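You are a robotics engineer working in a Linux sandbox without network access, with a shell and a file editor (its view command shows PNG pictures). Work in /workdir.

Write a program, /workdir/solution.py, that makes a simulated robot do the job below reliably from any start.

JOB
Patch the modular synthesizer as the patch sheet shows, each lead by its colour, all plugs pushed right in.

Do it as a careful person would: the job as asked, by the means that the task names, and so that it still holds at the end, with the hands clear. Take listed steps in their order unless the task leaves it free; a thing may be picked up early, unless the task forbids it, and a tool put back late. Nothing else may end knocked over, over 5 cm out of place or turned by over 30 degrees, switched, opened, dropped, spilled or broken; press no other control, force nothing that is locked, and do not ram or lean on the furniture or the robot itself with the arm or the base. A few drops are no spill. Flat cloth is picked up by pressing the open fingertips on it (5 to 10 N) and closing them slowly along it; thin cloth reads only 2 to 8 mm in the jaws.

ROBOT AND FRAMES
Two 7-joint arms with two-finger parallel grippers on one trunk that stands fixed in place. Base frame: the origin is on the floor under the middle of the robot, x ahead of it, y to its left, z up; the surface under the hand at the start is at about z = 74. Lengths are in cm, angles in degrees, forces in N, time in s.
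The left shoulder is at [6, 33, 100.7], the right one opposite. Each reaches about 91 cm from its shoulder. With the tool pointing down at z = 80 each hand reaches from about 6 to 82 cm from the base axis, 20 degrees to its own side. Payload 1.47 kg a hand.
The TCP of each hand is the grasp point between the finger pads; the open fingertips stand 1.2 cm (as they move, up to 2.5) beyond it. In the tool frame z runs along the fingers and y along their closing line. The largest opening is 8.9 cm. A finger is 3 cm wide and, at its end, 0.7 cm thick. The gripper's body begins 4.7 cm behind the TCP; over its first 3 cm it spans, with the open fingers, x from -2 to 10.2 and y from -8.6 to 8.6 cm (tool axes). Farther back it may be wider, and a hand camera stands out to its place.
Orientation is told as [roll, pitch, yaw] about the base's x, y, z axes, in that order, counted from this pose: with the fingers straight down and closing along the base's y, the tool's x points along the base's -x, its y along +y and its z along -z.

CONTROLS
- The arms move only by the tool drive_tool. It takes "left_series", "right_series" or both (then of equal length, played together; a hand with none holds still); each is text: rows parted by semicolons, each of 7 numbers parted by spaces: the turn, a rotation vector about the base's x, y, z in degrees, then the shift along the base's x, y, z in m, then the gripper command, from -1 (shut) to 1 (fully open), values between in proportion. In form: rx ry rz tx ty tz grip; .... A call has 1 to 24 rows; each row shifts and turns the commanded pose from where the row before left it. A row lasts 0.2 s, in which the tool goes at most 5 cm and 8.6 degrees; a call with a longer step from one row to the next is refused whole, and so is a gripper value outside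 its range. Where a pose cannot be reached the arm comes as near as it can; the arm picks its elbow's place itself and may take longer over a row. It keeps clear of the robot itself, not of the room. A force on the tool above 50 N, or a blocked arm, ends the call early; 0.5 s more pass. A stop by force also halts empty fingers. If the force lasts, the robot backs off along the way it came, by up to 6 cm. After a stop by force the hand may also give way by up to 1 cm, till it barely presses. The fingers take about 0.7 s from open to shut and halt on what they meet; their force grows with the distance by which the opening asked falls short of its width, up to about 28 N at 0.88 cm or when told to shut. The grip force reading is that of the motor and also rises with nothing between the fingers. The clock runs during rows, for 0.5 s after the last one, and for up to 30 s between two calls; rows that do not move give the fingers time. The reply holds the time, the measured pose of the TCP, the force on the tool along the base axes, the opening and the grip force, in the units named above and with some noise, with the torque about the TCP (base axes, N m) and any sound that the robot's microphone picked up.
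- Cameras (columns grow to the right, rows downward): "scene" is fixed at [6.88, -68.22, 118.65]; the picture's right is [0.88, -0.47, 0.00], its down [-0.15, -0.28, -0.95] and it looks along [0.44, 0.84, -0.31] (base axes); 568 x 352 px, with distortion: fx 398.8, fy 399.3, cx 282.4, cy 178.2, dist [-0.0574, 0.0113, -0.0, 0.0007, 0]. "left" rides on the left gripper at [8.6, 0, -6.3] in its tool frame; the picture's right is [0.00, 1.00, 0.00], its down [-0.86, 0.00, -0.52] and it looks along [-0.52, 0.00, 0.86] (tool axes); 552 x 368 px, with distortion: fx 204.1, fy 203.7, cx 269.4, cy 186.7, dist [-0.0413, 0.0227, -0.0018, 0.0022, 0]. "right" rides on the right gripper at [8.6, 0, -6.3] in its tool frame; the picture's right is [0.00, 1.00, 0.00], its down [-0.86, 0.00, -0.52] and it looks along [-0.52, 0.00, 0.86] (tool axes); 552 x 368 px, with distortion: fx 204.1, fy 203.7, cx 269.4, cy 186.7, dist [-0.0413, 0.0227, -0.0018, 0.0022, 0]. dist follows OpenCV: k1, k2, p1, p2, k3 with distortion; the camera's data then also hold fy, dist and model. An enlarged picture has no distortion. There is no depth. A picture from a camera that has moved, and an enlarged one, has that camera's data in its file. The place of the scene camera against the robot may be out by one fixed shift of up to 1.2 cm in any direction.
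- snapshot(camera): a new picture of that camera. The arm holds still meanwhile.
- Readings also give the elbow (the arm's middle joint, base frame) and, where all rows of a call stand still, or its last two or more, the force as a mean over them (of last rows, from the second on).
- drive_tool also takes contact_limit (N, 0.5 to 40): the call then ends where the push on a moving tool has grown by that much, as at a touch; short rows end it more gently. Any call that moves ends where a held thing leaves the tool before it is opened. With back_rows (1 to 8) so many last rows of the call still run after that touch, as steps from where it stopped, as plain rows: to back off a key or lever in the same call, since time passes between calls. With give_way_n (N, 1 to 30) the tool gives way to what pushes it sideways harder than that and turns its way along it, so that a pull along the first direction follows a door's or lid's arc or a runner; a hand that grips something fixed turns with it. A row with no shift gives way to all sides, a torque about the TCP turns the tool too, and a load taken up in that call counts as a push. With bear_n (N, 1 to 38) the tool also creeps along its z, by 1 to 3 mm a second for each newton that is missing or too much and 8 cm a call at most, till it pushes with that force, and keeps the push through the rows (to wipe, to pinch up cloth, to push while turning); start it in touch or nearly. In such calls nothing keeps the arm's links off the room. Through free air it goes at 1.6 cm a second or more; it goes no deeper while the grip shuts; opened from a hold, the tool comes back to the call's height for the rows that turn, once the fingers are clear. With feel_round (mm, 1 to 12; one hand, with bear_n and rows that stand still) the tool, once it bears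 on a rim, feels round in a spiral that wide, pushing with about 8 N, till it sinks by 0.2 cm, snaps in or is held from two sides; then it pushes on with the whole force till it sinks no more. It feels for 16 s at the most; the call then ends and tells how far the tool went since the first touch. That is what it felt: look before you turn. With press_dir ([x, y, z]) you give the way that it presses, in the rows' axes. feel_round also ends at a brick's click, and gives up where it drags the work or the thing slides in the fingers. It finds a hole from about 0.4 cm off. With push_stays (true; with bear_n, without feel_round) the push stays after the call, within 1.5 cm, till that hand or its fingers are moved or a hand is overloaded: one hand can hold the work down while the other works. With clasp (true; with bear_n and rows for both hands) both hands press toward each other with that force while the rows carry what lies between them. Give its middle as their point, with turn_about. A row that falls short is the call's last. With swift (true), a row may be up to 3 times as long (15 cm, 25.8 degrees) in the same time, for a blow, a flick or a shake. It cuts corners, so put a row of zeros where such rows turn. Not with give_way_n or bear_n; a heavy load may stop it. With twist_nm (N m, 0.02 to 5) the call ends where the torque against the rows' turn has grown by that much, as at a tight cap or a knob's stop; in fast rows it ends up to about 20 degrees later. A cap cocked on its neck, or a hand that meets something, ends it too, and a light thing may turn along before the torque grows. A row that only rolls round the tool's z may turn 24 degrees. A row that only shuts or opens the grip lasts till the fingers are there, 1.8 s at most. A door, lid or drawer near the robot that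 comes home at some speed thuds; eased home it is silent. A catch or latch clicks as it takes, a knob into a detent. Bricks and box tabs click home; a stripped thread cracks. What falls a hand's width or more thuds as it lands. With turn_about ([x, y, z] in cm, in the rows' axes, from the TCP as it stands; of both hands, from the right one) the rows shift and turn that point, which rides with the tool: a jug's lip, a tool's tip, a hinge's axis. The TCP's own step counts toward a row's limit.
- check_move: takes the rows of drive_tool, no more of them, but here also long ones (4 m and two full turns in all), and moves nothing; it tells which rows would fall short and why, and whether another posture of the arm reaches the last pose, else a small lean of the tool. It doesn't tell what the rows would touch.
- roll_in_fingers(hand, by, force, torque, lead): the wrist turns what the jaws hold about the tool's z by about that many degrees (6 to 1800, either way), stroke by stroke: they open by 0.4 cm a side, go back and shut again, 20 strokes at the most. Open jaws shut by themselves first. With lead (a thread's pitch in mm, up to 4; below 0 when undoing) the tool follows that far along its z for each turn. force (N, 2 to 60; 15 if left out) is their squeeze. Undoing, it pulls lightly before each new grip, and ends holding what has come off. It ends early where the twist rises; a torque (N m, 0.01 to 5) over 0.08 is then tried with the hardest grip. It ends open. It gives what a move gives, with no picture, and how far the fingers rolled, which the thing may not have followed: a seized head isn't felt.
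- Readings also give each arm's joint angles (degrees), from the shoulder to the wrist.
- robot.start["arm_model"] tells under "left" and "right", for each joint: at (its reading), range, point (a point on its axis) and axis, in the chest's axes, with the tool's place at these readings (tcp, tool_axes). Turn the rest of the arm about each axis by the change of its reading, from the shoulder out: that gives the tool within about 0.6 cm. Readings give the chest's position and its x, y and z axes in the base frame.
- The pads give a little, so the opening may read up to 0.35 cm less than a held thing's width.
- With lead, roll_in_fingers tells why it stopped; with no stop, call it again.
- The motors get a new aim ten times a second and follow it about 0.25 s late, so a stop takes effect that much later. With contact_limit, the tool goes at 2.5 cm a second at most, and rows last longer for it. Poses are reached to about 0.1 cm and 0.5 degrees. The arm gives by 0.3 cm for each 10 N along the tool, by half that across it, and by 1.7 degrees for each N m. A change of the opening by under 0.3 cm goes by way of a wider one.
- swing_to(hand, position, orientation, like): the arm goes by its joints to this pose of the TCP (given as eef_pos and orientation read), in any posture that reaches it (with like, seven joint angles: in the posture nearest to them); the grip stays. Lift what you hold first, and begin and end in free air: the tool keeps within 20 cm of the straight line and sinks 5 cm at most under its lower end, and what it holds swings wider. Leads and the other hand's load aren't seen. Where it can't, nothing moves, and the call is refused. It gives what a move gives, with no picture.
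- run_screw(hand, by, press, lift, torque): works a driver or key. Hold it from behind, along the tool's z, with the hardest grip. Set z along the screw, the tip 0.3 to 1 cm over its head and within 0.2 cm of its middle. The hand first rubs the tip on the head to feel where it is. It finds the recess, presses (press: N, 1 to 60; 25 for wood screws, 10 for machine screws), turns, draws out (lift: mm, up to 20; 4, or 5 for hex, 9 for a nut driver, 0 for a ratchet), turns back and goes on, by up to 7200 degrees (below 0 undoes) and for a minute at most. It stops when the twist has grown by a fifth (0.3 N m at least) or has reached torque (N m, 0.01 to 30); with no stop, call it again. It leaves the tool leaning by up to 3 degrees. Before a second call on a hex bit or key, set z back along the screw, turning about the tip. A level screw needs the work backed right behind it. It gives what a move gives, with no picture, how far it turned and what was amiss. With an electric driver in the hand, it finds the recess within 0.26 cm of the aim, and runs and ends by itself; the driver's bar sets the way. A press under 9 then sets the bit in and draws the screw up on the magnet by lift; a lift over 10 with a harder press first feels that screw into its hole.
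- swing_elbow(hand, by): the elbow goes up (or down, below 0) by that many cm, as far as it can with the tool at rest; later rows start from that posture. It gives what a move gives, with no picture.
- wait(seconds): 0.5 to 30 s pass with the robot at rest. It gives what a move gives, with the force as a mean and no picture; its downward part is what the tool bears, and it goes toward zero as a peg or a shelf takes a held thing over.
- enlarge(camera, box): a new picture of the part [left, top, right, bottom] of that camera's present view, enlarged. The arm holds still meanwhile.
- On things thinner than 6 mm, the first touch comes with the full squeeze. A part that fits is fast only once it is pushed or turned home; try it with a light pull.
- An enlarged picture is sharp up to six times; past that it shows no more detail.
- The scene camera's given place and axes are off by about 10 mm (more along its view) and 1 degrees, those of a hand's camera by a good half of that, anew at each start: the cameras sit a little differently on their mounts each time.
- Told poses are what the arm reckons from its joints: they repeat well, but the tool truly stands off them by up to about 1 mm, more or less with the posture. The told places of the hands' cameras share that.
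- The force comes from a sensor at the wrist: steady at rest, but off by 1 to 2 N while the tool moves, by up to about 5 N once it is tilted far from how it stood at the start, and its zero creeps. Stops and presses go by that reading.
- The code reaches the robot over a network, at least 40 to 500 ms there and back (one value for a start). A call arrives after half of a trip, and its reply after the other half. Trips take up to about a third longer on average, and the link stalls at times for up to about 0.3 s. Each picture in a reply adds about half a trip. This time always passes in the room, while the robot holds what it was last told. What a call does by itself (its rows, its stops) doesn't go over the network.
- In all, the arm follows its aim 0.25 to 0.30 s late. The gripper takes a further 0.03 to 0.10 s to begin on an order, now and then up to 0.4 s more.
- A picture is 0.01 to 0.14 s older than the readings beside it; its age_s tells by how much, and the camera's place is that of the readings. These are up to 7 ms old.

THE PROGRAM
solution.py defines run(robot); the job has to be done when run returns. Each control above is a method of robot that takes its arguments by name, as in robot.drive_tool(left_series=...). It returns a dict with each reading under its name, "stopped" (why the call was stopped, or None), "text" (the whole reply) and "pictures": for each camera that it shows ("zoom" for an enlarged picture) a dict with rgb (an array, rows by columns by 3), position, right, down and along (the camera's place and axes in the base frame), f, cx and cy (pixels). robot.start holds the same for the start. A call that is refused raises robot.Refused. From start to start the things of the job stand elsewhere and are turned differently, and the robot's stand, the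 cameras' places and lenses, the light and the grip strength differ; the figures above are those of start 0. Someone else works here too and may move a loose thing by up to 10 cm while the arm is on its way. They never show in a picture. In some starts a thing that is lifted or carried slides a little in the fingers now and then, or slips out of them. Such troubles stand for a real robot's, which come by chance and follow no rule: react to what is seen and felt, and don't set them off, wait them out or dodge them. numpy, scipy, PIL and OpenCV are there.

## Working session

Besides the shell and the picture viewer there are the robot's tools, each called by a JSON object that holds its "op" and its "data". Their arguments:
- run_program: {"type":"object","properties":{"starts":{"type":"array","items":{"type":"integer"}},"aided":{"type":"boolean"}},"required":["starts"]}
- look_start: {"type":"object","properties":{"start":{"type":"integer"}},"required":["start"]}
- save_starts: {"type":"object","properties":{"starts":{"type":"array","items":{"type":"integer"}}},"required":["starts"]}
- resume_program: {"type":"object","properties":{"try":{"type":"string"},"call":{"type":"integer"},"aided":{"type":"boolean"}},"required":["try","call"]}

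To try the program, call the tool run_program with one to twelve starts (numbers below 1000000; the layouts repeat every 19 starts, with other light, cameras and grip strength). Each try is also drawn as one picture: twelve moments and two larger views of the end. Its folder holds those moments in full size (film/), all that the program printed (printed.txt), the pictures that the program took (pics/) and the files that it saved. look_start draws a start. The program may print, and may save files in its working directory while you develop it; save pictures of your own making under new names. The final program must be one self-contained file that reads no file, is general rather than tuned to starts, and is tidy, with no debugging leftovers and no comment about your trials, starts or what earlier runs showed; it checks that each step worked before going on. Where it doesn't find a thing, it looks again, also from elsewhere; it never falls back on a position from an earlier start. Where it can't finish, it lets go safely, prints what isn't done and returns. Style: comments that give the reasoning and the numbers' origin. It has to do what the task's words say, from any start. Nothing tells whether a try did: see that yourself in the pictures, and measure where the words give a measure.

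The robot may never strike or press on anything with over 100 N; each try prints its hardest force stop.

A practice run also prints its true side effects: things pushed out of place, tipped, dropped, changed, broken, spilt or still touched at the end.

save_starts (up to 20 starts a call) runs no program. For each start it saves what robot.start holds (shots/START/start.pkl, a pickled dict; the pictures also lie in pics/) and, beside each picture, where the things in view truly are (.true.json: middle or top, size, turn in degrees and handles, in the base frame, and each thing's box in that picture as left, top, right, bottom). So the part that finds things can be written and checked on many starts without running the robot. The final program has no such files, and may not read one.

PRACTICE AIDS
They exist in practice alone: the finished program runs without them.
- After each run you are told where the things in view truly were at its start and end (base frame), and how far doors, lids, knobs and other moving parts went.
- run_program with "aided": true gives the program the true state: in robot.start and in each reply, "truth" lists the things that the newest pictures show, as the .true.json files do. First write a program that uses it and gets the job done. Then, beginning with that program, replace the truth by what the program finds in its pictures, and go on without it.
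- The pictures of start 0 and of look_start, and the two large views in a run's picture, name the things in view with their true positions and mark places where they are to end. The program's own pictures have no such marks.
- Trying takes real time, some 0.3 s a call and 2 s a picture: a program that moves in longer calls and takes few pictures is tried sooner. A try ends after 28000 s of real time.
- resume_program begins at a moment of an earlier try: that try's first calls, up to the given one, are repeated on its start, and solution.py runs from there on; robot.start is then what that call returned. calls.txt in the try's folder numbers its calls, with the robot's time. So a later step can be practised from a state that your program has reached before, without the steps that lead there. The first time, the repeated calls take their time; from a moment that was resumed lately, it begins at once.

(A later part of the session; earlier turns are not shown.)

```bash
cd /workdir && cat src/p4_plugs.py
```

```text
# ---------------------------------------------------------------------------- plugs

MIDDLE = (PIN + SHOULDER) / 2


class Plug:
    """A plug by the middle of its body and the way its pin points."""

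    def __init__(self, middle, yaw, dip, score=1.0):
        self.middle, self.yaw, self.dip, self.score = np.array(middle, float), wrapped(yaw), dip, score
        self.axis = direction(yaw, dip)
        self.tip = self.middle + MIDDLE * self.axis


def resting_height(dip):
    """How high the middle is when the plug lies on the table, on its body or its pin."""
    sine, cosine = np.sin(np.radians(dip)), np.cos(np.radians(dip))
    return TABLE + np.maximum(BODY_R * cosine + (MIDDLE - PIN) * np.abs(sine), 0.175 + MIDDLE * sine)


def plug_outline():
    """Points of a plug's silhouette, as rows of: distance behind the tip, offset to the side,
    offset along the rim that bulges forward, and the outward normal (side, forward)."""
    rows = []
    for sign in (-1, 1):
        rows += [(d, sign * BODY_R, 0, sign, 0) for d in np.linspace(PIN + 0.2, SHOULDER - 0.2, 7)]
        rows += [(d, sign * np.interp(d, [SHOULDER, TAIL], [NECK_R, TAIL_R]), 0, sign, 0)
                 for d in np.linspace(SHOULDER + 0.35, TAIL - 0.1, 4)]
        rows += [(TAIL + d, sign * CABLE_R, 0, sign, 0) for d in (0.3, 0.6)]
        for angle in np.radians([8, 24, 40]):
            s, c = np.sin(angle), np.cos(angle)
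            rows.append((PIN, sign * 0.5 * s, 0.5 * c, sign * 0.4 * s, c))
        rows.append((SHOULDER - 0.05, sign * 0.47, -0.25, sign * 0.6, -0.8))
    return np.array(rows, float)


OUTLINE = plug_outline()


def outline_scores(view, image, middles, axes, margin):
    """For each pose, how much more `image` holds just inside the silhouette than just outside."""
    sight = unit(middles - view.eye)
    side = unit(np.cross(axes, sight))
    forward, rim = np.cross(sight, side), np.cross(side, axes)
    rim *= np.sign((rim * forward).sum(1))[:, None]
    behind, aside, bulge, normal_side, normal_forward = (c[:, None] for c in OUTLINE.T)
    on_axis = middles[:, None] + (MIDDLE - behind) * axes[:, None]
    points = on_axis + aside * side[:, None] + bulge * rim[:, None]
    normal = normal_side * side[:, None] + normal_forward * forward[:, None]
    depth = np.minimum(margin, np.where(bulge == 0, np.abs(aside), margin))
    return (view.resample(image, points - depth * normal)
            - view.resample(image, points + margin * normal)).mean(1)


def climb(score, x, spread, rounds=12):
    """Cross-entropy search for the peak of score(rows) near x: (place, height)."""
    random, covariance = np.random.default_rng(0), np.diag(np.square(spread, dtype=float))
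    for _ in range(rounds):
        rows = random.multivariate_normal(x, covariance, 300, check_valid="ignore")
        best = rows[np.argsort(score(rows))[-30:]]
        covariance = 0.3 * covariance + (best - x).T @ (best - x) / len(best) * 0.7
        x = best.mean(0)
    return x, score(x[None])[0]


def find_plugs(view, colour, panel, seated=()):
    """The loose plugs of a colour in one view, best first, taken to lie flat on the table."""
    image = tint(view.rgb, colour)
    for jack in seated:         # plugs in their jacks would pass for plugs farther off
        ends = view.project(panel.at(JACKS[jack], 0, np.array([0, TAIL - PIN])))
        width = 1.5 * view.f / np.linalg.norm(panel.at(JACKS[jack]) - view.eye)
        cv2.line(image, *map(tuple, np.clip(ends, -999, 9999).astype(int).tolist()), 0, int(width) + 1)
    x, y = np.meshgrid(np.arange(12, panel.origin[0] + 14, 0.2), np.arange(-55, 66, 0.2))
    grid = np.stack([x, y, np.full(x.shape, TABLE + BODY_R)], -1)
    thick = cv2.GaussianBlur(view.resample(image, grid), (0, 0), 1.8)     # fades a bare cable
    thick[(np.abs(panel.local(grid)[..., 0]) < CASE_HALF + 0.3) & (panel.out(grid) < CASE_FRONT)] = 0
    thick[cv2.GaussianBlur(thick, (0, 0), 7) > 0.5] = 0                  # too wide for a plug

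    def score(rows):
        middles = np.c_[rows[:, :2], np.full(len(rows), TABLE + BODY_R)]
        return outline_scores(view, image, middles, direction(rows[:, 2]), 0.25)

    plugs = []
    for _ in range(8):
        peak = np.unravel_index(thick.argmax(), thick.shape)
        if thick[peak] < 0.35:
            break
        thick[np.linalg.norm(grid - grid[peak], axis=-1) < 1.5] = 0
        tries = np.array([[*(grid[peak] + d * direction(yaw))[:2], yaw]
                          for yaw in range(0, 360, 8) for d in np.arange(-1.2, 1.3, 0.3)])
        row, height = climb(score, tries[score(tries).argmax()], [0.3, 0.3, 6], 6)
        plugs.append(Plug([*row[:2], TABLE + BODY_R], row[2], 0.0, height))
    kept = []
    for plug in sorted(plugs, key=lambda p: -p.score):
        # The same plug is found again reversed or shifted along its axis.
        distinct = all(np.linalg.norm(plug.middle - p.middle) > 3.2
                       or np.linalg.norm(np.cross(plug.middle - p.middle, p.axis)) > 0.9 for p in kept)
        if plug.score > 0.45 and distinct:
            kept.append(plug)
    return kept


def fit_plug(views, colour, plug):
    """A plug's full pose from close views, which need not show it resting on the table."""
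    images = [cv2.GaussianBlur(tint(view.rgb, colour), (0, 0), 1.5) for view in views]

    def score(rows, margin):
        over = rows[:, 2] - resting_height(rows[:, 4])
        seen = [outline_scores(view, image, rows[:, :3], direction(rows[:, 3], rows[:, 4]), margin)
                for view, image in zip(views, images)]
        return np.mean(seen, 0) - 0.5 * np.maximum(-over - 0.15, 0)

    row = np.r_[plug.middle, plug.yaw, plug.dip]
    row, _ = climb(lambda rows: score(rows, 0.3), row, [0.6, 0.6, 0.6, 7, 10])
    row, height = climb(lambda rows: score(rows, 0.08), row, [0.15, 0.15, 0.1, 2, 4])
    return Plug(row[:3], row[3], row[4], height)


def plug_frame(yaw, dip):
    """Axes of a plug as columns: forward, to its left, up."""
    return np.stack([direction(yaw, dip), direction(yaw + 90), direction(yaw, dip - 90)], -1)


def arcs(*rows):
    """Mirrored points on rings round a plug: (distance behind the tip, radius, angle from its top)."""
    return np.array([(d, r, sign * a) for d, r, angles in rows for a in angles for sign in (-1, 1)], float)


# What the hand's camera sees of a held plug's silhouette, from behind and between the pads.
REAR_ARCS = arcs((TAIL, TAIL_R, (95, 110, 125, 135)), (4.9, 0.32, (100,)), (4.6, 0.38, (120,)),
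                 (SHOULDER, BODY_R, (110, 120, 130)))
FRONT_ARC = arcs((PIN, 0.5, (5, 15, 25, 35, 45)))


def fit_held(view, colour, plug, along=0.3):
    """A plug between the pads, where it was expected as `plug`, give or take `along` lengthwise.
    Its rear shows its colour; its front lies in the hand's shadow and needs a light ground."""
    rgb = cv2.GaussianBlur(view.rgb.astype(np.float32), (0, 0), 1.2)
    rear, front = tint(rgb, colour) * np.sqrt(rgb.max(2)), -np.log(rgb.min(2) + 10)
    rear /= np.percentile(rear, 99.5) + 1e-6
    spread = np.array([along, 0.15, 0.3, 1.0, 6.0])       # forward, left, up, yaw, dip

    def placed(rows):
        return (plug.middle + rows[:, :3] @ plug_frame(plug.yaw, plug.dip).T,
                plug.yaw + rows[:, 3], plug.dip + rows[:, 4])

    def contrast(image, points, rows, margin):
        middles, yaw, dip = placed(rows)
        behind, radius, angle = points[:, 0], points[:, 1], np.radians(points[:, 2])
        inner, outer = (view.resample(image, middles[:, None] + np.c_[
            MIDDLE - behind, r * np.sin(angle), r * np.cos(angle)] @ plug_frame(yaw, dip).transpose(0, 2, 1))
            for r in (radius - margin, radius + margin))
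        return np.minimum(inner - outer, 0.8).mean(1)

    def score(rows, margin):
        return (contrast(rear, REAR_ARCS, rows, margin) + contrast(front, FRONT_ARC, rows, margin)
                - 0.02 * ((rows / spread) ** 2).sum(1))

    row, _ = climb(lambda rows: score(rows, 0.14), np.zeros(5), spread)
    row, _ = climb(lambda rows: score(rows, 0.05), row, spread / 3)
    seen = min(contrast(image, points, row[None], 0.08)[0] for image, points in ((rear, REAR_ARCS), (front, FRONT_ARC)))
    return Plug(*(value[0] for value in placed(row[None])), seen)
```

```bash
cd /workdir && cat src/p5_arm.py src/p6_holds.py
```

```text
# ---------------------------------------------------------------------------- arms

# Corners of the hand with nearly shut fingers, in its tool frame: fingertips, linkage,
# body, the box on its back, and the camera.
HAND_CORNERS = np.array([(x, side * y, z) for side in (-1, 1) for x, y, z in (
    (1.5, 1.9, 2.5), (-1.5, 1.9, 2.5), (1.9, 5.9, -4.0), (-1.9, 5.9, -4.0), (-2.6, 4.0, -4.7),
    (-3.75, 5.2, -7.7), (3.75, 5.2, -7.7), (-6.3, 3.0, -8.7), (-6.3, 3.0, -13.2),
    (10.2, 2.5, -4.7), (10.2, 2.5, -9.0))])
LINK_RADIUS = 5.5
ELBOW_RANGE = (35.0, 176.0)       # from nearly stretched to folded
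FASTEST_JOINT = 26.0    # degrees for one step of a path
ROLL_STOP = 173.0       # the last joint's stop is at 175
WRIST_ROLLS = np.isin(range(7), (4, 6))
POSTURE_LIMITS = np.array([150, 80, 115, 180, ROLL_STOP, 180, ROLL_STOP])     # elbow up
PARKED = np.array([0, -45, 0, 122, 0, 103, -120.0])       # drawn in, 30 cm before the shoulder
AMPLE = 3.0             # a margin of so many cm needs no improving; 2 degrees count as 1 cm


class Room:
    """What the arms must keep off: the table, the synthesizer, the sheet and the left wall."""

    def __init__(self, panel, wall):
        self.panel, self.wall = panel, wall

    def clearance(self, points):
        s, u, n = np.moveaxis(self.panel.local(points), -1, 0)
        out, z, beside = self.panel.out(points), points[..., 2], np.abs(s) - CASE_HALF
        case = np.max([beside, n - 0.3, out - CASE_FRONT, z - CASE_TOP], 0)
        knobs = np.max([beside, n - KNOB_HEIGHT, np.abs(u - KNOB_U) - KNOB_RADIUS], 0)
        # The riser stands right behind the case, and may stick out on either side.
        sheet = np.maximum(np.abs(s) - 34, out + 11 + np.tan(np.radians(SHEET_TILT))
                           * np.maximum(z - CASE_TOP, 0))
        return np.min([case, knobs, sheet, self.wall - points[..., 1]], 0)

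    def hand_clearance(self, poses):
        """The least gap of the hand along a path; only its fingertips may reach the table."""
        corners = np.array([position + HAND_CORNERS @ axes.T for position, axes in poses])
        return min(self.clearance(corners).min(), corners[:, HAND_CORNERS[:, 2] < 0, 2].min() - TABLE)


def in_steps(poses, length=3.0, angle=8.0):
    """The straight path through the poses (position, axes), cut into short steps."""
    steps = [poses[0]]
    for (a, a_axes), (b, b_axes) in zip(poses, poses[1:]):
        rotation = turn_between(a_axes, b_axes)
        count = int(max(np.linalg.norm(b - a) / length, np.linalg.norm(rotation) / angle)) + 1
        steps += [(a + (b - a) * k / count, turn(rotation * k / count) @ a_axes) for k in range(1, count + 1)]
    return steps


class Kinematics:
    """An arm's model, for many postures at once. The last joint works close to its stop when
    the camera trails the fingers, and at the stop the controller swings the elbow out by
    itself. So each task starts from a posture that is known to carry through all of it."""

    def __init__(self, start, side):
        model = {key: np.array(value, float) for key, value in start["arm_model"][side].items()}
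        chest, axes = np.array(start["chest position"]), np.array(start["chest axes"])
        pivots, hinges = chest + model["point"] @ axes, unit(model["axis"]) @ axes
        self.at, (self.low, self.high) = model["at"], model["range"].T
        self.shoulder, self.sense = pivots[0], np.sign(hinges[0, 2])
        self.tool, self.lines, self.twists = np.eye(4), np.zeros((7, 4, 2)), np.zeros((7, 4, 4))
        self.tool[:3] = np.c_[(model["tool_axes"] @ axes).T, chest + model["tcp"] @ axes]
        self.lines[:, :3], self.lines[:, 3, 0] = np.stack([pivots, hinges], -1), 1
        self.twists[:, :3, :3] = np.cross(np.eye(3), hinges[:, None])
        self.twists[:, :3, 3] = np.cross(pivots, hinges)

    def chain(self, joints):
        """The tool's position and axes, and a point and the axis of each joint."""
        angles = np.radians(joints - self.at)[..., None, None]
        frames = np.eye(4) + np.sin(angles) * self.twists + (1 - np.cos(angles)) * (self.twists @ self.twists)
        for k in range(1, 7):
            frames[:, k] = frames[:, k - 1] @ frames[:, k]
        tool, lines = frames[:, 6] @ self.tool, frames @ self.lines
        return tool[:, :3, 3], tool[:, :3, :3], lines[..., :3, 0], lines[..., :3, 1]

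    def pose(self, joints):
        position, axes = self.chain(joints[None])[:2]
        return position[0], axes[0]

    def approach(self, joints, pose, rounds, stop=np.inf):
        """Reach a pose by the least turning of the joints, as the controller does; where the
        last joint is at `stop`, the others make up for it. Returns the joints and the miss."""
        def turning(jacobian):
            normal = jacobian.transpose(0, 2, 1) @ jacobian + 0.3 * np.eye(6)
            return np.degrees(jacobian @ np.linalg.solve(normal, error[..., None]))[..., 0]

        for _ in range(rounds):
            position, axes, pivots, hinges = self.chain(joints)
            error = np.c_[pose[0] - position,       # a radian counts as much as 30 cm
                          30 * Rotation.from_matrix(pose[1] @ axes.transpose(0, 2, 1)).as_rotvec()]
            jacobian = np.concatenate([np.cross(hinges, position[:, None] - pivots), 30 * hinges], 2)
            step = turning(jacobian)
            stopped = (np.abs(joints + step) > np.maximum(stop, np.abs(joints))) & WRIST_ROLLS
            if stopped.any():
                jacobian[stopped] = 0
                step = turning(jacobian)
            joints = joints + step / np.maximum(np.abs(step).max(1, keepdims=True) / 20, 1)
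        return joints, np.linalg.norm(error, axis=1)

    def postures(self, pose):
        """Distinct postures for a pose, with the elbow on either side and the wrist bent either way."""
        azimuth = heading(pose[0] - self.shoulder) * self.sense
        seeds = np.array([[azimuth + swivel, lift, -0.8 * swivel, 110, *wrist, 0]
                          for swivel in range(-90, 91, 15) for lift in (-35, 25)
                          for wrist in ((-50, 60), (50, 60), (-130, -60), (130, -60))], float)
        for rounds in (6, 14):
            seeds[:, 6] = 0         # any roll will do: it is wrapped into its range afterwards
            axes = self.chain(seeds)[1]
            seeds[:, 6] = -self.sense * np.degrees(np.arctan2(axes[..., 1] @ pose[1][:, 0], axes[..., 0] @ pose[1][:, 0]))
            seeds, miss = self.approach(seeds, pose, rounds)
        found = wrapped(seeds[miss < 0.1])
        found = found[(np.abs(found) < POSTURE_LIMITS).all(1)]
        return found[np.unique(np.round(found / 15), axis=0, return_index=True)[1]]

    def links(self, joints):
        """Centres of balls of LINK_RADIUS that cover the arm; the first three are the hand."""
        position, axes, pivots, hinges = self.chain(joints)
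        elbow, wrist, flange = pivots[:, 3], pivots[:, 5], pivots[:, 6]
        balls = [position + axes @ point for point in ([0, 0, -2.0], [0, 0, -8.0], [6, 0, -7.0])]
        balls += [flange, (elbow + 2 * wrist) / 3]
        for side in (-1, 1):
            balls += [elbow + side * 6.5 * hinges[:, 3], wrist + side * 3 * hinges[:, 5],
                      (2 * elbow + wrist) / 3 + side * 4.5 * hinges[:, 3]]
        return np.stack(balls, 1)

    def margins(self, joints, room, other, with_hand=False):
        """How far each posture is from a joint's stop, the room and the other arm's balls."""
        angles = np.c_[np.minimum(joints - self.low, self.high - joints)[:, ~WRIST_ROLLS],
                       joints[:, 3] - ELBOW_RANGE[0], ELBOW_RANGE[1] - joints[:, 3]]
        balls = self.links(joints)
        apart = cdist(balls.reshape(-1, 3), other).reshape(len(joints), -1).min(1) - 2 * LINK_RADIUS - 3
        balls = balls[:, 0 if with_hand else 3:]
        # 7 cm over the table, the links pass over whatever else lies on it.
        gaps = np.minimum(room.clearance(balls), balls[..., 2] - TABLE - 7).min(1) - LINK_RADIUS
        return np.min([angles.min(1) / 2, gaps, apart, np.full(len(joints), AMPLE)], 0)

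    def follow(self, joints, poses, room, other):
        """The least margin of each posture while the tool runs through the poses."""
        least, alive = np.full(len(joints), AMPLE), np.arange(len(joints))
        for pose in in_steps(poses):
            if len(alive):
                moved, miss = self.approach(joints, pose, 3, ROLL_STOP)
                # Near a singular posture a small step takes a large turn of some joint.
                haste = (FASTEST_JOINT - np.abs(moved - joints).max(1)) / 2
                margin = np.where(miss < 0.5, np.minimum(self.margins(moved, room, other), haste), -99)
                least[alive] = np.minimum(least[alive], margin)
                joints, alive = moved[margin > -2], alive[margin > -2]
        return least

    def plan(self, poses, room, other):
        """Postures in which to begin the poses, and the margin of each."""
        found = self.postures(poses[0])
        return found, self.follow(found, poses, room, other)

    def swing_is_clear(self, start, end, room, other):
        """Whether the way by the joints is clear, or at least no tighter than its ends."""
        margins = self.margins(np.linspace(start, end, 16), room, other, with_hand=True)
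        return margins.min() > min(margins[0], margins[-1], 1.0) - 0.5


class Trouble(Exception):
    """A step did not work. The job lets go, looks again and tries anew."""


class Hand:
    """One arm's readings and motions."""

    def __init__(self, robot, side, readings):
        self.robot, self.side, self.readings = robot, side, readings
        self.outward = 1 if side == "left" else -1
        self.model = Kinematics(robot.start, side)
        self.mount, self.calibrated, self.grip = np.zeros(6), False, 1.0
        self.first_picture, self.first_pose = robot.start["pictures"][side], self.pose

    def reading(self, name):
        return np.array(self.readings[f"{self.side}_{name}"], float)

    @property
    def pose(self):
        orientation = Rotation.from_euler("xyz", self.reading("orientation"), degrees=True)
        return self.reading("eef_pos"), orientation.as_matrix() @ FINGERS_DOWN

    @property
    def joints(self):
        return self.reading("joint angles")

    def call(self, control, **arguments):
        try:
            reply = getattr(self.robot, control)(**arguments)
        except self.robot.Refused as refusal:
            raise Trouble(f"{control} was refused: {refusal}") from refusal
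        self.readings.update(reply)
        return reply

    def drive(self, rows, **options):
        """Run rows of (turn, shift in cm). Returns whether a touch ended them."""
        for first in range(0, len(rows), 24):
            series = ";".join(" ".join(f"{v:.6f}" for v in (*rotation, *(shift / 100), self.grip))
                              for rotation, shift in rows[first:first + 24])
            stopped = self.call("drive_tool", **{f"{self.side}_series": series}, **options).get("stopped")
            if stopped and "contact_limit" in options and "as was asked" in stopped:
                return True
            if stopped:
                raise Trouble(stopped)
        return False

    def move(self, *poses, step=4.0, **options):
        """Go through the poses in straight lines, `step` cm a row."""
        steps = in_steps([self.pose, *poses], step, min(2.5 * step, 7.0) + 0.5)
        touched = self.drive([(turn_between(a[1], b[1]), b[0] - a[0]) for a, b in zip(steps, steps[1:])],
                             **options)
        if "contact_limit" not in options and np.linalg.norm(self.pose[0] - poses[-1][0]) > 1.5:
            raise Trouble("the arm fell short")
        return touched

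    def shift(self, by, **options):
        position, axes = self.pose
        return self.move((position + by, axes), **options)

    def open_to(self, opening):
        self.grip = 2 * opening / FULL_OPENING - 1
        self.drive([(np.zeros(3), np.zeros(3))])

    def swing(self, joints, pose=None):
        pose = pose or self.model.pose(joints)
        orientation = Rotation.from_matrix(pose[1] @ FINGERS_DOWN).as_euler("xyz", degrees=True)
        reply = self.call("swing_to", hand=self.side, position=pose[0].tolist(),
                          orientation=orientation.tolist(), like=joints.tolist())
        if reply.get("stopped"):
            raise Trouble(reply["stopped"])

    def look(self, point=None, zoom=1.0):
        """A view from this hand's camera, enlarged about the point if one is given."""
        if point is None:
            return View(self.call("snapshot", camera=self.side)["pictures"][self.side], self.mount)
        # Where the point would have been in the first picture, had it ridden with the hand.
        (position, axes), (first_position, first_axes) = self.pose, self.first_pose
        point = first_position + first_axes @ axes.T @ (point - position)
        box = zoom_box(View(self.first_picture, self.mount), point, zoom)
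        return View(self.call("enlarge", camera=self.side, box=box)["pictures"]["zoom"], self.mount)


def zoom_box(view, point, zoom):
    size = np.array(view.rgb.shape[1::-1], float)
    half = size / zoom / 2
    middle = np.clip(view.project(point), half, size - half)
    return np.r_[middle - half, middle + half].round().astype(int).tolist()


# ---------------------------------------------------------------------------- holds and routes

# The plug is pinched near the fingertips' rear corner with the hand leaning back by the
# panel's tilt. So the hand stands upright at the jack, clear of the knobs, and the camera
# sights along the plug. With the corner this far behind the tip, the pads cover the end of
# the plug's body and their front corner stays just short of the panel.
HEEL_BEHIND_TIP = 4.25
READY_OPENING = 2.3         # 0.6 to spare on each side of a plug
LOOSE_OPENING = 1.9         # lets go of a plug, and still fits between its neighbours
HOVER = 9.0                 # the close look at a plug is taken from over the cables
SIGHTING = (4.0, 3.5)       # (u, n) of the tip: the ground behind the plug's front is bare panel
LIGHT_JACKS = (0, 4, 5, 9, 10)      # those of the light modules, without a dark label
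SAFE_Z = CASE_TOP + 8.0     # a swing may sink by 5, and the fingertips reach 2.5 lower
CARRY_HEIGHT = 9.5          # a seated plug's cable arches 8.5 over the table
LANE = 9.0                  # how far in front of the jacks a plug is carried along


class Hold:
    """How the hand sits on a plug: its pose in the frame at the plug's tip."""

    def __init__(self, position, axes):
        self.position, self.axes = position, axes

    @staticmethod
    def planned(turned_round=False):
        """Turned round, the camera is in front. That keeps the wrist far from its stop,
        but the camera would hit the panel before the plug is in."""
        axes = attitude(0, TILT)
        position = np.array([-HEEL_BEHIND_TIP, 0, -BODY_R]) - axes @ HEEL
        return Hold(position, axes * [-1, -1, 1] if turned_round else axes)

    @staticmethod
    def measured(plug, pose):
        frame = plug_frame(plug.yaw, plug.dip)
        return Hold(frame.T @ (pose[0] - plug.tip), frame.T @ pose[1])

    def pose(self, tip, yaw, dip=0.0):
        """The tool's pose that puts the plug there."""
        frame = plug_frame(yaw, dip)
        return tip + frame @ self.position, frame @ self.axes

    def plug(self, pose):
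        """Where the plug is when the tool has that pose."""
        frame = pose[1] @ self.axes.T
        axis = frame[:, 0]
        return Plug(pose[0] - frame @ self.position - MIDDLE * axis, heading(axis),
                    -np.degrees(np.arcsin(axis[2])))


def raised(pose):
    return np.r_[pose[0][:2], max(pose[0][2], SAFE_Z)], pose[1]


def backed(pose, by):
    return pose[0] - by * pose[1][:, 2], pose[1]


def viewpoint(point, distance, yaw, lean, off_axis=18.0):
    """A pose whose camera has the point well clear of the fingers, which begin 39 degrees
    off the tool's axis."""
    axes = attitude(yaw, lean)
    sight = axes @ [-np.sin(np.radians(off_axis)), 0, np.cos(np.radians(off_axis))]
    return point - distance * sight - axes @ CAMERA, axes


def pick_route(panel, hold, plug):
    """A look from the side, a look from straight over the grasp, and the grasp."""
    grasp = hold.pose(plug.tip, plug.yaw, plug.dip)
    position, axes = backed(grasp, HOVER)
    aside = direction(plug.yaw + 90)
    aside *= 7 * np.sign(aside @ (panel.over_table(0, 14) - plug.middle) + 1e-6)   # toward free room
    return [(position + aside + 2 * UP, axes), (position, axes), grasp]


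def carry_route(panel, hold, plug, s, yaw, dip):
    """Up and back, into the lane that clears the case, and along it to `s`."""
    lifted = plug.tip - 3 * direction(plug.yaw)
    start, out = panel.local(np.r_[lifted[:2], JACK_Z])[0], panel.out(lifted)
    return [hold.pose(panel.over_table(start, out, 7.0), plug.yaw, plug.dip),
            hold.pose(panel.over_table(start, max(out, LANE), CARRY_HEIGHT), plug.yaw, (plug.dip + dip) / 2),
            hold.pose(panel.over_table(s, LANE, CARRY_HEIGHT), yaw, dip)]


def at_jack(panel, hold, jack, u, n, aside=0.0):
    """The pose with the plug square to the panel and its tip `u` over a jack, `n` in front of it."""
    return hold.pose(panel.at(JACKS[jack] + aside, u, n), panel.yaw, TILT)
```

```bash
cd /workdir && cat src/p7_job.py src/dev.py
```

```text
# ---------------------------------------------------------------------------- the job

class Job:
    def __init__(self, robot):
        self.robot, self.readings = robot, dict(robot.start)
        self.hands = [Hand(robot, side, self.readings) for side in ("left", "right")]
        self.room = self.active = self.holding = None
        self.patch, self.seated, self.last_seen = {}, {}, {}

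    @property
    def panel(self):
        return self.room.panel

    # ---- getting about

    def other_arm(self, hand):
        """The balls of the other arm, as it is or as it will be once it has made room."""
        other = self.hands[hand is self.hands[0]]
        return other.model.links((PARKED if other is self.active else other.joints)[None])[0]

    def margin(self, hand, route):
        """How comfortably a hand could run through a route, from its best posture."""
        if self.room.hand_clearance(in_steps(route)) < 0.3:
            return -99.0
        return hand.model.plan([raised(route[0])] + route, self.room, self.other_arm(hand))[1].max(initial=-99.0)

    def swing_way(self, hand, start, end):
        """Postures to swing through, straight or by way of the parked one; None if neither is clear."""
        rolls = [np.r_[PARKED[:6], np.clip(joints[6], -160, 160)] for joints in (start, end)]
        for way in ([end], [rolls[1], end], [rolls[0], end], [*rolls, end]):
            if all(hand.model.swing_is_clear(a, b, self.room, self.other_arm(hand)) for a, b in zip([start] + way, way)):
                return way
        return None

    def travel(self, hand, route):
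        """Bring the empty hand to the route's first pose, in a posture that lasts through it."""
        if self.active not in (None, hand):
            self.park(self.active)
        self.active, other, model = hand, self.other_arm(hand), hand.model
        over = [raised(hand.pose), raised(route[0])]
        postures, margins = model.plan(over[1:] + route, self.room, other)
        direct = model.follow(hand.joints[None], over + route, self.room, other)[0]
        note("travel", side=hand.side, margin=margins.max(initial=-99.0), direct=direct, joints=hand.joints)  #DBG
        if (direct > max(margins.max(initial=0) - 0.7, 0) and (np.abs(hand.joints) < POSTURE_LIMITS + 3).all()
                and self.room.hand_clearance(in_steps(over)) > 2):
            hand.move(*over, route[0])
            return
        # Of equally clear postures, the one that leaves the joints nearest to their middles.
        merits = margins - np.abs(postures - PARKED)[:, :6].sum(1) / 150
        hand.move(over[0])
        for k in np.argsort(-merits):
            way = margins[k] > 0 and self.swing_way(hand, hand.joints, postures[k])
            if way:
                for joints in way[:-1]:
                    hand.swing(joints)
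                hand.swing(way[-1], over[1])
                note("swung", n=len(way), margin=margins[k], aim=postures[k], off=hand.joints - postures[k])  #DBG
                hand.move(route[0])
                return
        raise Trouble("no posture of the arm is clear")

    def park(self, hand):
        self.active = hand
        hand.move(raised(hand.pose))
        for joints in self.swing_way(hand, hand.joints, PARKED) or [PARKED]:
            hand.swing(joints)
        self.active = None

    def view_from_above(self, point, hands=None):
        """Bring a calibrated camera 30 cm over a point. Returns the hand, or None."""
        nearest_first = sorted(self.hands, key=lambda h: -h.outward * point[1] - 12 * (h is self.active))
        for hand in hands or nearest_first:
            azimuth = heading(point - hand.model.shoulder)
            for yaw in (self.panel.yaw, azimuth + 25 * hand.outward, azimuth - 25 * hand.outward):
                pose = viewpoint(point, 30.0, yaw, 0.0)
                if self.margin(hand, [pose]) > 1:
                    self.calibrate(hand)
                    self.travel(hand, [pose])
                    return hand
        return None

    # ---- finding things

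    def look_round(self):
        """The panel, the wall and the leads, roughly, from where the hands are."""
        views = [hand.look() for hand in self.hands]
        found = [search_panel(view) for view in views]
        found = [fit_panel(view, board) for view, (score, board) in zip(views, found) if score > 0.5]
        found = [board for board in found if board is not None]
        if not found:
            raise Trouble("the synthesizer is not in view")
        panel = Board(np.r_[np.mean([b.origin[:2] for b in found], 0), JACK_Z],
                      np.mean([b.yaw for b in found]), TILT)
        # An unseen wall is taken to be as near as the left arm leaves room for.
        self.room = Room(panel, (find_wall(views[0], panel) or 48.0) - 1.0)
        self.wall_picture = views[0].picture
        for colour in COLOURS:
            plugs = [plug for view in views for plug in find_plugs(view, colour, panel)]
            if plugs:
                self.last_seen[colour] = max(plugs, key=lambda plug: plug.score).middle

    def read_patch(self):
        wide = View(self.robot.start["pictures"]["scene"])
        middle = self.panel.over_table(0, -26, SHEET_Z - 5 - TABLE)
        reply = self.hands[0].call("enlarge", camera="scene", box=zoom_box(wide, middle, 2.3))
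        view = View(reply["pictures"]["zoom"])
        score, sheet = search_sheet(view, self.panel)
        self.patch = read_sheet(view, sheet) if score > 0.55 else None
        note("sheet", score=score, patch=self.patch)  #DBG
        if not self.patch:
            raise Trouble("the patch sheet is not legible")

    def calibrate(self, hand):
        """Find how the hand's camera really sits; it may be more than 1 cm off."""
        if hand.calibrated:
            return
        pictures = []
        for yaw, lean in ((0, 5), (45, 20), (10, 38), (-30, 20), (25, 0)):
            target = self.panel.at(-3 * hand.outward, 3.0)
            pose = viewpoint(target, 24.0, self.panel.yaw + yaw * hand.outward, lean)
            if len(pictures) < 4 and self.margin(hand, [pose]) > 0.5:
                self.travel(hand, [pose])
                pictures.append(hand.look(target, 1.7).picture)
        fitted = fit_mount(pictures, self.panel)
        if fitted is None:
            raise Trouble("the panel was not seen well enough")
        hand.mount, self.room.panel = fitted
        hand.calibrated = True
        if hand is self.hands[0]:
            wall = find_wall(View(self.wall_picture, hand.mount), self.panel)
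            self.room.wall = wall or self.room.wall
        note("calibrated", side=hand.side, n=len(pictures), mount=hand.mount, origin=self.panel.origin, yaw=self.panel.yaw, wall=self.room.wall)  #DBG

    def track_panel(self, view):
        """Make sure that the synthesizer is where it was; follow it if it has been moved."""
        board = fit_panel(view, self.panel)
        if board is None:
            score, board = search_panel(view)
            board = fit_panel(view, board) if score > 0.5 else None
        if board is not None and np.abs(mark_points(board) - mark_points(self.panel)).max() > 1.0:
            note("panel moved", origin=board.origin, yaw=board.yaw)  #DBG
            self.room.panel = Board(np.r_[board.origin[:2], JACK_Z], board.yaw, TILT)

    def survey(self, colour, wanted):
        """The loose plugs of a colour, and the points of the table that other leads cover."""
        places = [self.panel.over_table(s, out) for out in (10, 22) for s in (-10, 10, -30, 30)]
        if colour in self.last_seen:
            known = self.last_seen[colour]
            places = [known] + sorted(places, key=lambda place: np.linalg.norm(place - known))
        for place in places:
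            hand = self.view_from_above(place)
            if hand is None:
                continue
            view = hand.look()
            self.track_panel(view)
            plugs = find_plugs(view, colour, self.panel, self.seated)
            plugs = [plug for plug in plugs if plug.score > plugs[0].score - 0.2][:wanted]
            note("survey", view=view, colour=colour, plugs=plugs, panel=self.panel, seated=dict(self.seated))  #DBG
            if plugs:
                self.last_seen[colour] = np.mean([plug.middle for plug in plugs], 0)
                grid = np.stack(np.meshgrid(np.arange(15, 70, 0.25), np.arange(-45, 55, 0.25), TABLE + 0.3), -1)[:, :, 0]
                others = np.max([tint(view.rgb, c) for c in COLOURS if c != colour], 0)
                covered = (view.resample(others, grid) > 0.4) & (self.room.clearance(grid) > 0)
                return plugs, grid[covered]
        raise Trouble(f"no loose {colour} plug is in view")

    # ---- handling a plug

    def sighting_jack(self, colour, jack):
        """The nearest jack in front of which a held plug stands out from its ground."""
        return min((j for j in LIGHT_JACKS if self.seated.get(j) != colour), key=lambda j: abs(j - jack))

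    def jack_route(self, hold, colour, plug, jack):
        column = self.sighting_jack(colour, jack)
        return (carry_route(self.panel, hold, plug, JACKS[column], self.panel.yaw, TILT)
                + [at_jack(self.panel, hold, column, *SIGHTING), at_jack(self.panel, hold, jack, 2.5, 2.5),
                   at_jack(self.panel, hold, jack, 0.0, 0.0)])

    def spot_route(self, hold, plug, spot):
        return (carry_route(self.panel, hold, plug, self.panel.local(spot.tip)[0], spot.yaw, 0.0)
                + [hold.pose(spot.tip + height * UP, spot.yaw) for height in (4.0, 0.6)])

    def pick(self, hand, hold, colour, plug, onward):
        """Pick the plug up and return how it is held. onward(hold, plug) is the route that
        follows, for which the posture has to do."""
        route = pick_route(self.panel, hold, plug)
        self.travel(hand, route + onward(hold, plug))
        views = [hand.look(plug.middle, 3.0)]
        hand.move(route[1])
        views.append(hand.look(plug.middle, 3.5))
        rough, plug = plug, fit_plug(views, colour, plug)
        note("fit", views=views, colour=colour, rough=rough, plug=plug)  #DBG
        if plug.score < 0.35:
            raise Trouble(f"the {colour} plug is no longer there")
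        flat = abs(plug.dip) < 4 and plug.middle[2] < TABLE + BODY_R + 0.2
        if flat:
            plug = Plug(plug.middle, plug.yaw, 0.0)
        grasp = hold.pose(plug.tip, plug.yaw, plug.dip)
        over = grasp[0] + 0.6 * UP, grasp[1]
        route = [hand.pose, backed(over, HOVER - 1), over] + onward(hold, plug)
        if (hand.model.follow(hand.joints[None], route, self.room, self.other_arm(hand))[0] < -0.5
                or self.room.hand_clearance(in_steps(route)) < 0):
            raise Trouble(f"the {colour} plug does not lie as it seemed")
        predicted = hand.joints[None]  #DBG
        for p in in_steps(route[:3]): predicted = hand.model.approach(predicted, p, 3, ROLL_STOP)[0]  #DBG
        hand.move(route[1], backed(over, 3.0))
        if hand.move(over, step=0.5, contact_limit=4.0):
            raise Trouble("the fingers came down on something")
        touched = hand.move((grasp[0] - 0.3 * flat * UP, grasp[1]), step=0.12, contact_limit=2.0)
        sunk = grasp[0][2] - hand.pose[0][2]
        hand.open_to(0.0)
        note("joints", q=hand.joints, predicted=predicted - hand.joints)  #DBG
        note("grasp", touched=touched, sunk=sunk, flat=flat, opening=hand.reading("opening"), off=hand.pose[0] - grasp[0])  #DBG
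        if not 0.9 < hand.reading("opening") < 1.25:
            raise Trouble(f"the fingers did not close on the {colour} plug alone")
        # The pads centre the plug; a flat one lies on the table that they have just felt.
        held = Hold.measured(plug, hand.pose)
        position = hold.position + (held.position - hold.position) * [1, 0, not (flat and touched)]
        self.holding = hand, Hold(position, turn([0, turn_between(hold.axes, held.axes)[1], 0]) @ hold.axes)
        return self.holding[1]

    def let_go(self, hand):
        hand.open_to(LOOSE_OPENING)
        self.holding = None
        hand.move(backed(hand.pose, 5.0), step=2.0)
        hand.grip = 2 * READY_OPENING / FULL_OPENING - 1

    def free_spots(self, colour, plug, covered):
        """Places in front of the panel to lay a plug, the roomiest and nearest first."""
        spots = [Plug(self.panel.over_table(s, out + MIDDLE, BODY_R), self.panel.yaw + yaw, 0.0)
                 for s in range(-30, 31, 3) for out in (6, 9, 12) for yaw in (-30, -10, 10, 30)]
        for jack in (j for j, c in self.seated.items() if c == colour):      # within the cable's reach
            spots = [spot for spot in spots if 4 < abs(self.panel.local(spot.tip)[0] - JACKS[jack]) < 14]

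        def merit(spot):
            along = np.clip((covered - spot.middle) @ spot.axis, -3.0, 2.0)
            gaps = np.linalg.norm(covered - spot.middle - along[:, None] * spot.axis, axis=1)
            return (10 * min(gaps.min(initial=9), 4.0) - 0.5 * np.linalg.norm(spot.middle - plug.middle)
                    - 0.1 * abs(wrapped(spot.yaw - plug.yaw)))

        return sorted(spots, key=merit, reverse=True)

    def hand_for(self, colour, plug, jack, least):
        """The hand that can best take this plug to this jack, or None."""
        hold = Hold.planned()
        route = pick_route(self.panel, hold, plug) + self.jack_route(hold, colour, plug, jack)
        margins = [self.margin(hand, route) for hand in self.hands]
        best = np.argmax(np.minimum(margins, 2.5) + [0.5 * (hand is self.active) for hand in self.hands])
        return self.hands[best] if margins[best] > least else None

    def re_lay(self, colour, plug, jack, covered):
        """Lay a plug that no hand can take to its jack where one can."""
        hold = Hold.planned(turned_round=True)
        hands = [hand for hand in self.hands if self.margin(hand, pick_route(self.panel, hold, plug)) > 0.5]
        for spot in self.free_spots(colour, plug, covered)[:60] if hands else ():
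            # The cable may turn the plug back a little once it is let go.
            sprung = Plug(spot.middle, spot.yaw + np.clip(wrapped(plug.yaw - spot.yaw), -10, 10), 0.0)
            if not self.hand_for(colour, sprung, jack, 1.5):
                continue
            for hand in hands:
                if self.margin(hand, pick_route(self.panel, hold, plug) + self.spot_route(hold, plug, spot)) > 0.5:
                    note("re-lay", side=hand.side, spot=spot)  #DBG
                    self.calibrate(hand)
                    held = self.pick(hand, hold, colour, plug, lambda h, p: self.spot_route(h, p, spot))
                    self.last_seen[colour] = spot.middle
                    hand.move(*self.spot_route(held, held.plug(hand.pose), spot), step=2.0)
                    hand.shift(-0.9 * UP, step=0.15, contact_limit=2.0)
                    self.let_go(hand)
                    return True
        return False

    def sight(self, hand, hold, colour, jack, along):
        """Measure the plug in the fingers and its jack with the same camera: (hold, panel)."""
        hand.move(at_jack(self.panel, hold, self.sighting_jack(colour, jack), *SIGHTING), step=1.5)
        expected = hold.plug(hand.pose)
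        view = hand.look(expected.middle, 5.0)
        plug = fit_held(view, colour, expected, along)
        note("in hand", view=view, colour=colour, expected=expected, plug=plug, d=(plug.tip - expected.tip) @ plug_frame(expected.yaw, expected.dip), pose=hand.pose)  #DBG
        if plug.score > 0.15:
            hold = Hold.measured(plug, hand.pose)
        hand.move(at_jack(self.panel, hold, jack, 2.5, 2.5), at_jack(self.panel, hold, jack, 0.0, 1.5), step=1.5)
        view = hand.look(self.panel.at(JACKS[jack]), 1.5)
        seen = fit_panel(view, self.panel, (0.7, 0.35, 0.2))
        note("stand-off", view=view, panel=self.panel, seen=seen, jack=jack, d=None if seen is None else self.panel.local(seen.at(JACKS[jack])) - [JACKS[jack], 0, 0])  #DBG
        if seen is None:
            raise Trouble("the panel is not where it was")
        return hold, Board(self.panel.origin + seen.at(JACKS[jack]) - self.panel.at(JACKS[jack]), self.panel.yaw, TILT)

    def press(self, hand, panel, zero, tip):
        """Push along the jack's axis till it bears PUSH. Returns whether the jack's spring snapped."""
        snapped = False
        STATE["presses"] = STATE.get("presses", -1) + 1  #DBG
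        if STATE["presses"] % 4 >= 2:  #DBG
            hand.drive([(np.zeros(3), np.zeros(3))] * 5, bear_n=15, give_way_n=2, press_dir=(-panel.normal).tolist())  #DBG
            note("bear", tip=tip(), force=panel.axes @ (hand.reading("wrist_force") - zero), text=self.readings["text"].split("chest axes")[-1][60:260], stopped=self.readings["stopped"])  #DBG
            return "snap" in self.readings["text"]  #DBG
        for _ in range(12):
            force = panel.axes @ (hand.reading("wrist_force") - zero)
            note("   step", tip=tip(), force=force)  #DBG
            if force[2] > 15:
                break
            hand.drive([(np.zeros(3), np.r_[0.015 * force[:2], -0.3] @ panel.axes)])
            snapped |= "snap" in self.readings["text"]
        hand.drive([(np.zeros(3), force[2] / 20 * panel.normal)])
        note("unloaded", tip=tip(), force=panel.axes @ (hand.reading("wrist_force") - zero))  #DBG
        return snapped

    def insert(self, hand, hold, colour, jack):
        """Carry the held plug to its jack and push it home."""
        route = self.jack_route(hold, colour, hold.plug(hand.pose), jack)
        predicted = hand.joints[None]  #DBG
        for p in in_steps([hand.pose] + route[:3]): predicted = hand.model.approach(predicted, p, 3, ROLL_STOP)[0]  #DBG
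        hand.move(*route[:3], step=2.0)
        note("joints", q=hand.joints, predicted=predicted - hand.joints)  #DBG
        self.last_seen[colour] = self.panel.over_table(JACKS[jack], 8)
        hold, panel = self.sight(hand, hold, colour, jack, 0.3)

        def tip():
            return panel.local(hold.plug(hand.pose).tip) - [JACKS[jack], 0, 0]

        for attempt, (aside, u) in enumerate(((0, 0), (0, 0), (0, 0.25), (0, -0.25), (0.2, 0), (-0.2, 0), (0, 0.5), (0, -0.5))):
            hand.move(at_jack(panel, hold, jack, u, 0.6, aside), step=0.6)
            zero = hand.reading("wrist_force")
            touched = hand.move(at_jack(panel, hold, jack, u, -0.8, aside), step=0.1, contact_limit=4.5)
            note("try", offset=(aside, u), touched=touched, tip=tip(), force=panel.axes @ (hand.reading("wrist_force") - zero))  #DBG
            if tip()[2] < -0.45:
                break
            # The touch tells how far the pin really sticks out.
            hold = Hold(hold.position - [tip()[2] - 0.05, 0, 0], hold.axes)
            hand.shift(0.8 * panel.normal, step=0.5)
            if attempt == 0:
                hand.move(at_jack(panel, hold, jack, 2.5, 2.5), step=1.5)
                hold, panel = self.sight(hand, hold, colour, jack, 0.1)
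        else:
            raise Trouble(f"the {colour} plug does not find its jack")
        self.press(hand, panel, zero, tip)
        self.seated[jack], self.holding = colour, None
        # Now that the jack bears the plug, a fuller grip farther back can push it right home.
        hand.open_to(LOOSE_OPENING)
        hand.shift(0.6 * panel.normal - 0.35 * panel.axes[1], step=0.5)
        hand.open_to(0.0)
        self.press(hand, panel, zero, tip)
        self.let_go(hand)

    def plug_one(self, colour, free):
        """Put one more plug of this lead in, or lay it so that it can be."""
        plugs, covered = self.survey(colour, len(free))

        def merit(choice):
            # The other plug stays lying flat and in the open if this one moves away from it.
            plug, jack = choice
            s, others = self.panel.local(plug.tip)[0], [self.panel.local(p.tip)[0] for p in plugs if p is not plug]
            away = np.sign(s - others[0]) * (JACKS[jack] - others[0]) if others else 0
            return min(away, 10) - 0.1 * abs(JACKS[jack] - s)

        choices = sorted(((plug, jack) for plug in plugs for jack in free), key=merit, reverse=True)
        for plug, jack in choices[:2]:
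            hand = self.hand_for(colour, plug, jack, 0.3)
            if hand:
                note("choice", side=hand.side, colour=colour, jack=jack, plug=plug, merit=merit((plug, jack)))  #DBG
                self.calibrate(hand)
                hold = self.pick(hand, Hold.planned(), colour, plug, lambda h, p: self.jack_route(h, colour, p, jack))
                return self.insert(hand, hold, colour, jack)
        if not any(self.re_lay(colour, plug, jack, covered) for plug, jack in choices):
            raise Trouble(f"the {colour} plug lies where no hand can take it")

    def recover(self):
        if self.active:
            self.let_go(self.active)

    def run(self):
        self.look_round()
        self.read_patch()
        for hand in self.hands:
            hand.open_to(READY_OPENING)
            self.park(hand)
        for colour, jacks in self.patch.items():
            for _ in range(5):
                free = [jack for jack in jacks if jack not in self.seated]
                if not free:
                    break
                try:
                    self.plug_one(colour, free)
                except Trouble as trouble:
                    print(f"{colour}: {trouble}")
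                    self.recover()
        for s in (-9, 9):  #DBG
            hand = self.view_from_above(self.panel.at(s, 0, 2))  #DBG
            note("final", view=hand.look(self.panel.at(s, 0, 2), 2.5), panel=self.panel, seated=self.seated)  #DBG
        self.park(self.active)


def run(robot):
    Job(robot).run()


# ---- development only
import pickle, traceback
LOG, STATE = [], {"calls": 0, "truth": None, "clock": 0}
np.set_printoptions(precision=2, suppress=True, linewidth=200)


class Spy:
    def __init__(self, robot):
        self.robot, self.start, self.Refused = robot, robot.start, robot.Refused

    def __getattr__(self, name):
        def call(**kw):
            STATE["calls"] += 1
            reply = getattr(self.robot, name)(**kw)
            STATE["clock"] = reply.get("clock", STATE["clock"])
            for k, p in (reply.get("pictures") or {}).items():
                p["file"] = "%03d_%s" % (STATE["calls"], k)
                p["truth"] = [t for t in reply.get("truth") or [] if "plug" in t["name"] or "knob" in t["name"]]
            heard = [l for l in reply.get("text", "").split("\n") if l.startswith("heard")]
            if heard:
                out("      %d %s" % (STATE["calls"], heard))
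            return reply
        return call


TXT = []


def out(line):
    TXT.append(line)


def plain(v):
    if isinstance(v, View):
        return {"view": {k: x for k, x in v.picture.items() if k != "rgb"}, "eye": v.eye, "axes": v.axes}
    if isinstance(v, Plug):
        return {"plug": (v.middle, v.yaw, v.dip, v.score)}
    if isinstance(v, Board):
        return {"board": dict(v.__dict__)}
    if isinstance(v, list):
        return [plain(x) for x in v]
    return v


def brief(v):
    if isinstance(v, View):
        return v.picture.get("file", "?")
    if isinstance(v, Plug):
        return "(%.2f %.2f %.2f y%.1f d%.1f s%.2f)" % (*v.middle, v.yaw, v.dip, v.score)
    if isinstance(v, Board):
        return "B"
    if isinstance(v, list):
        return "[" + " ".join(brief(x) for x in v) + "]"
    if isinstance(v, float):
        return "%.2f" % v
    return str(v).replace("\n", "")


def note(tag, **kw):
    LOG.append((tag, STATE["calls"], {k: plain(v) for k, v in kw.items()}))
    line = "%d t%.0f %s " % (STATE["calls"], STATE["clock"], tag) + " ".join("%s=%s" % (k, brief(v)) for k, v in kw.items() if k not in ("pose", "panel"))
    view = kw.get("view") or (kw.get("views") or [None])[-1]
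    if view is not None and "colour" in kw and view.picture.get("truth"):
        line += " TRUE " + " ".join("%s y%.0f d%.0f" % (np.array(t["centre"]) - 0.2 * direction(t.get("yaw", 0) + 90), wrapped(t.get("yaw", 0) + 90), 90 - t.get("tilt", 90)) for t in view.picture["truth"] if t["name"].startswith(kw["colour"]))
    out(line)


_print, _run = print, run


def print(*a):
    out("%d !! " % STATE["calls"] + " ".join(map(str, a)))
    _print(STATE["calls"], " ".join(map(str, a))[:150])


def run(robot):
    try:
        _run(Spy(robot))
    except Exception:
        out(traceback.format_exc())
        _print(traceback.format_exc()[-700:])
    finally:
        pickle.dump(LOG, open("log.pkl", "wb"))
        open("log.txt", "w").write("\n".join(TXT) + "\n")
```

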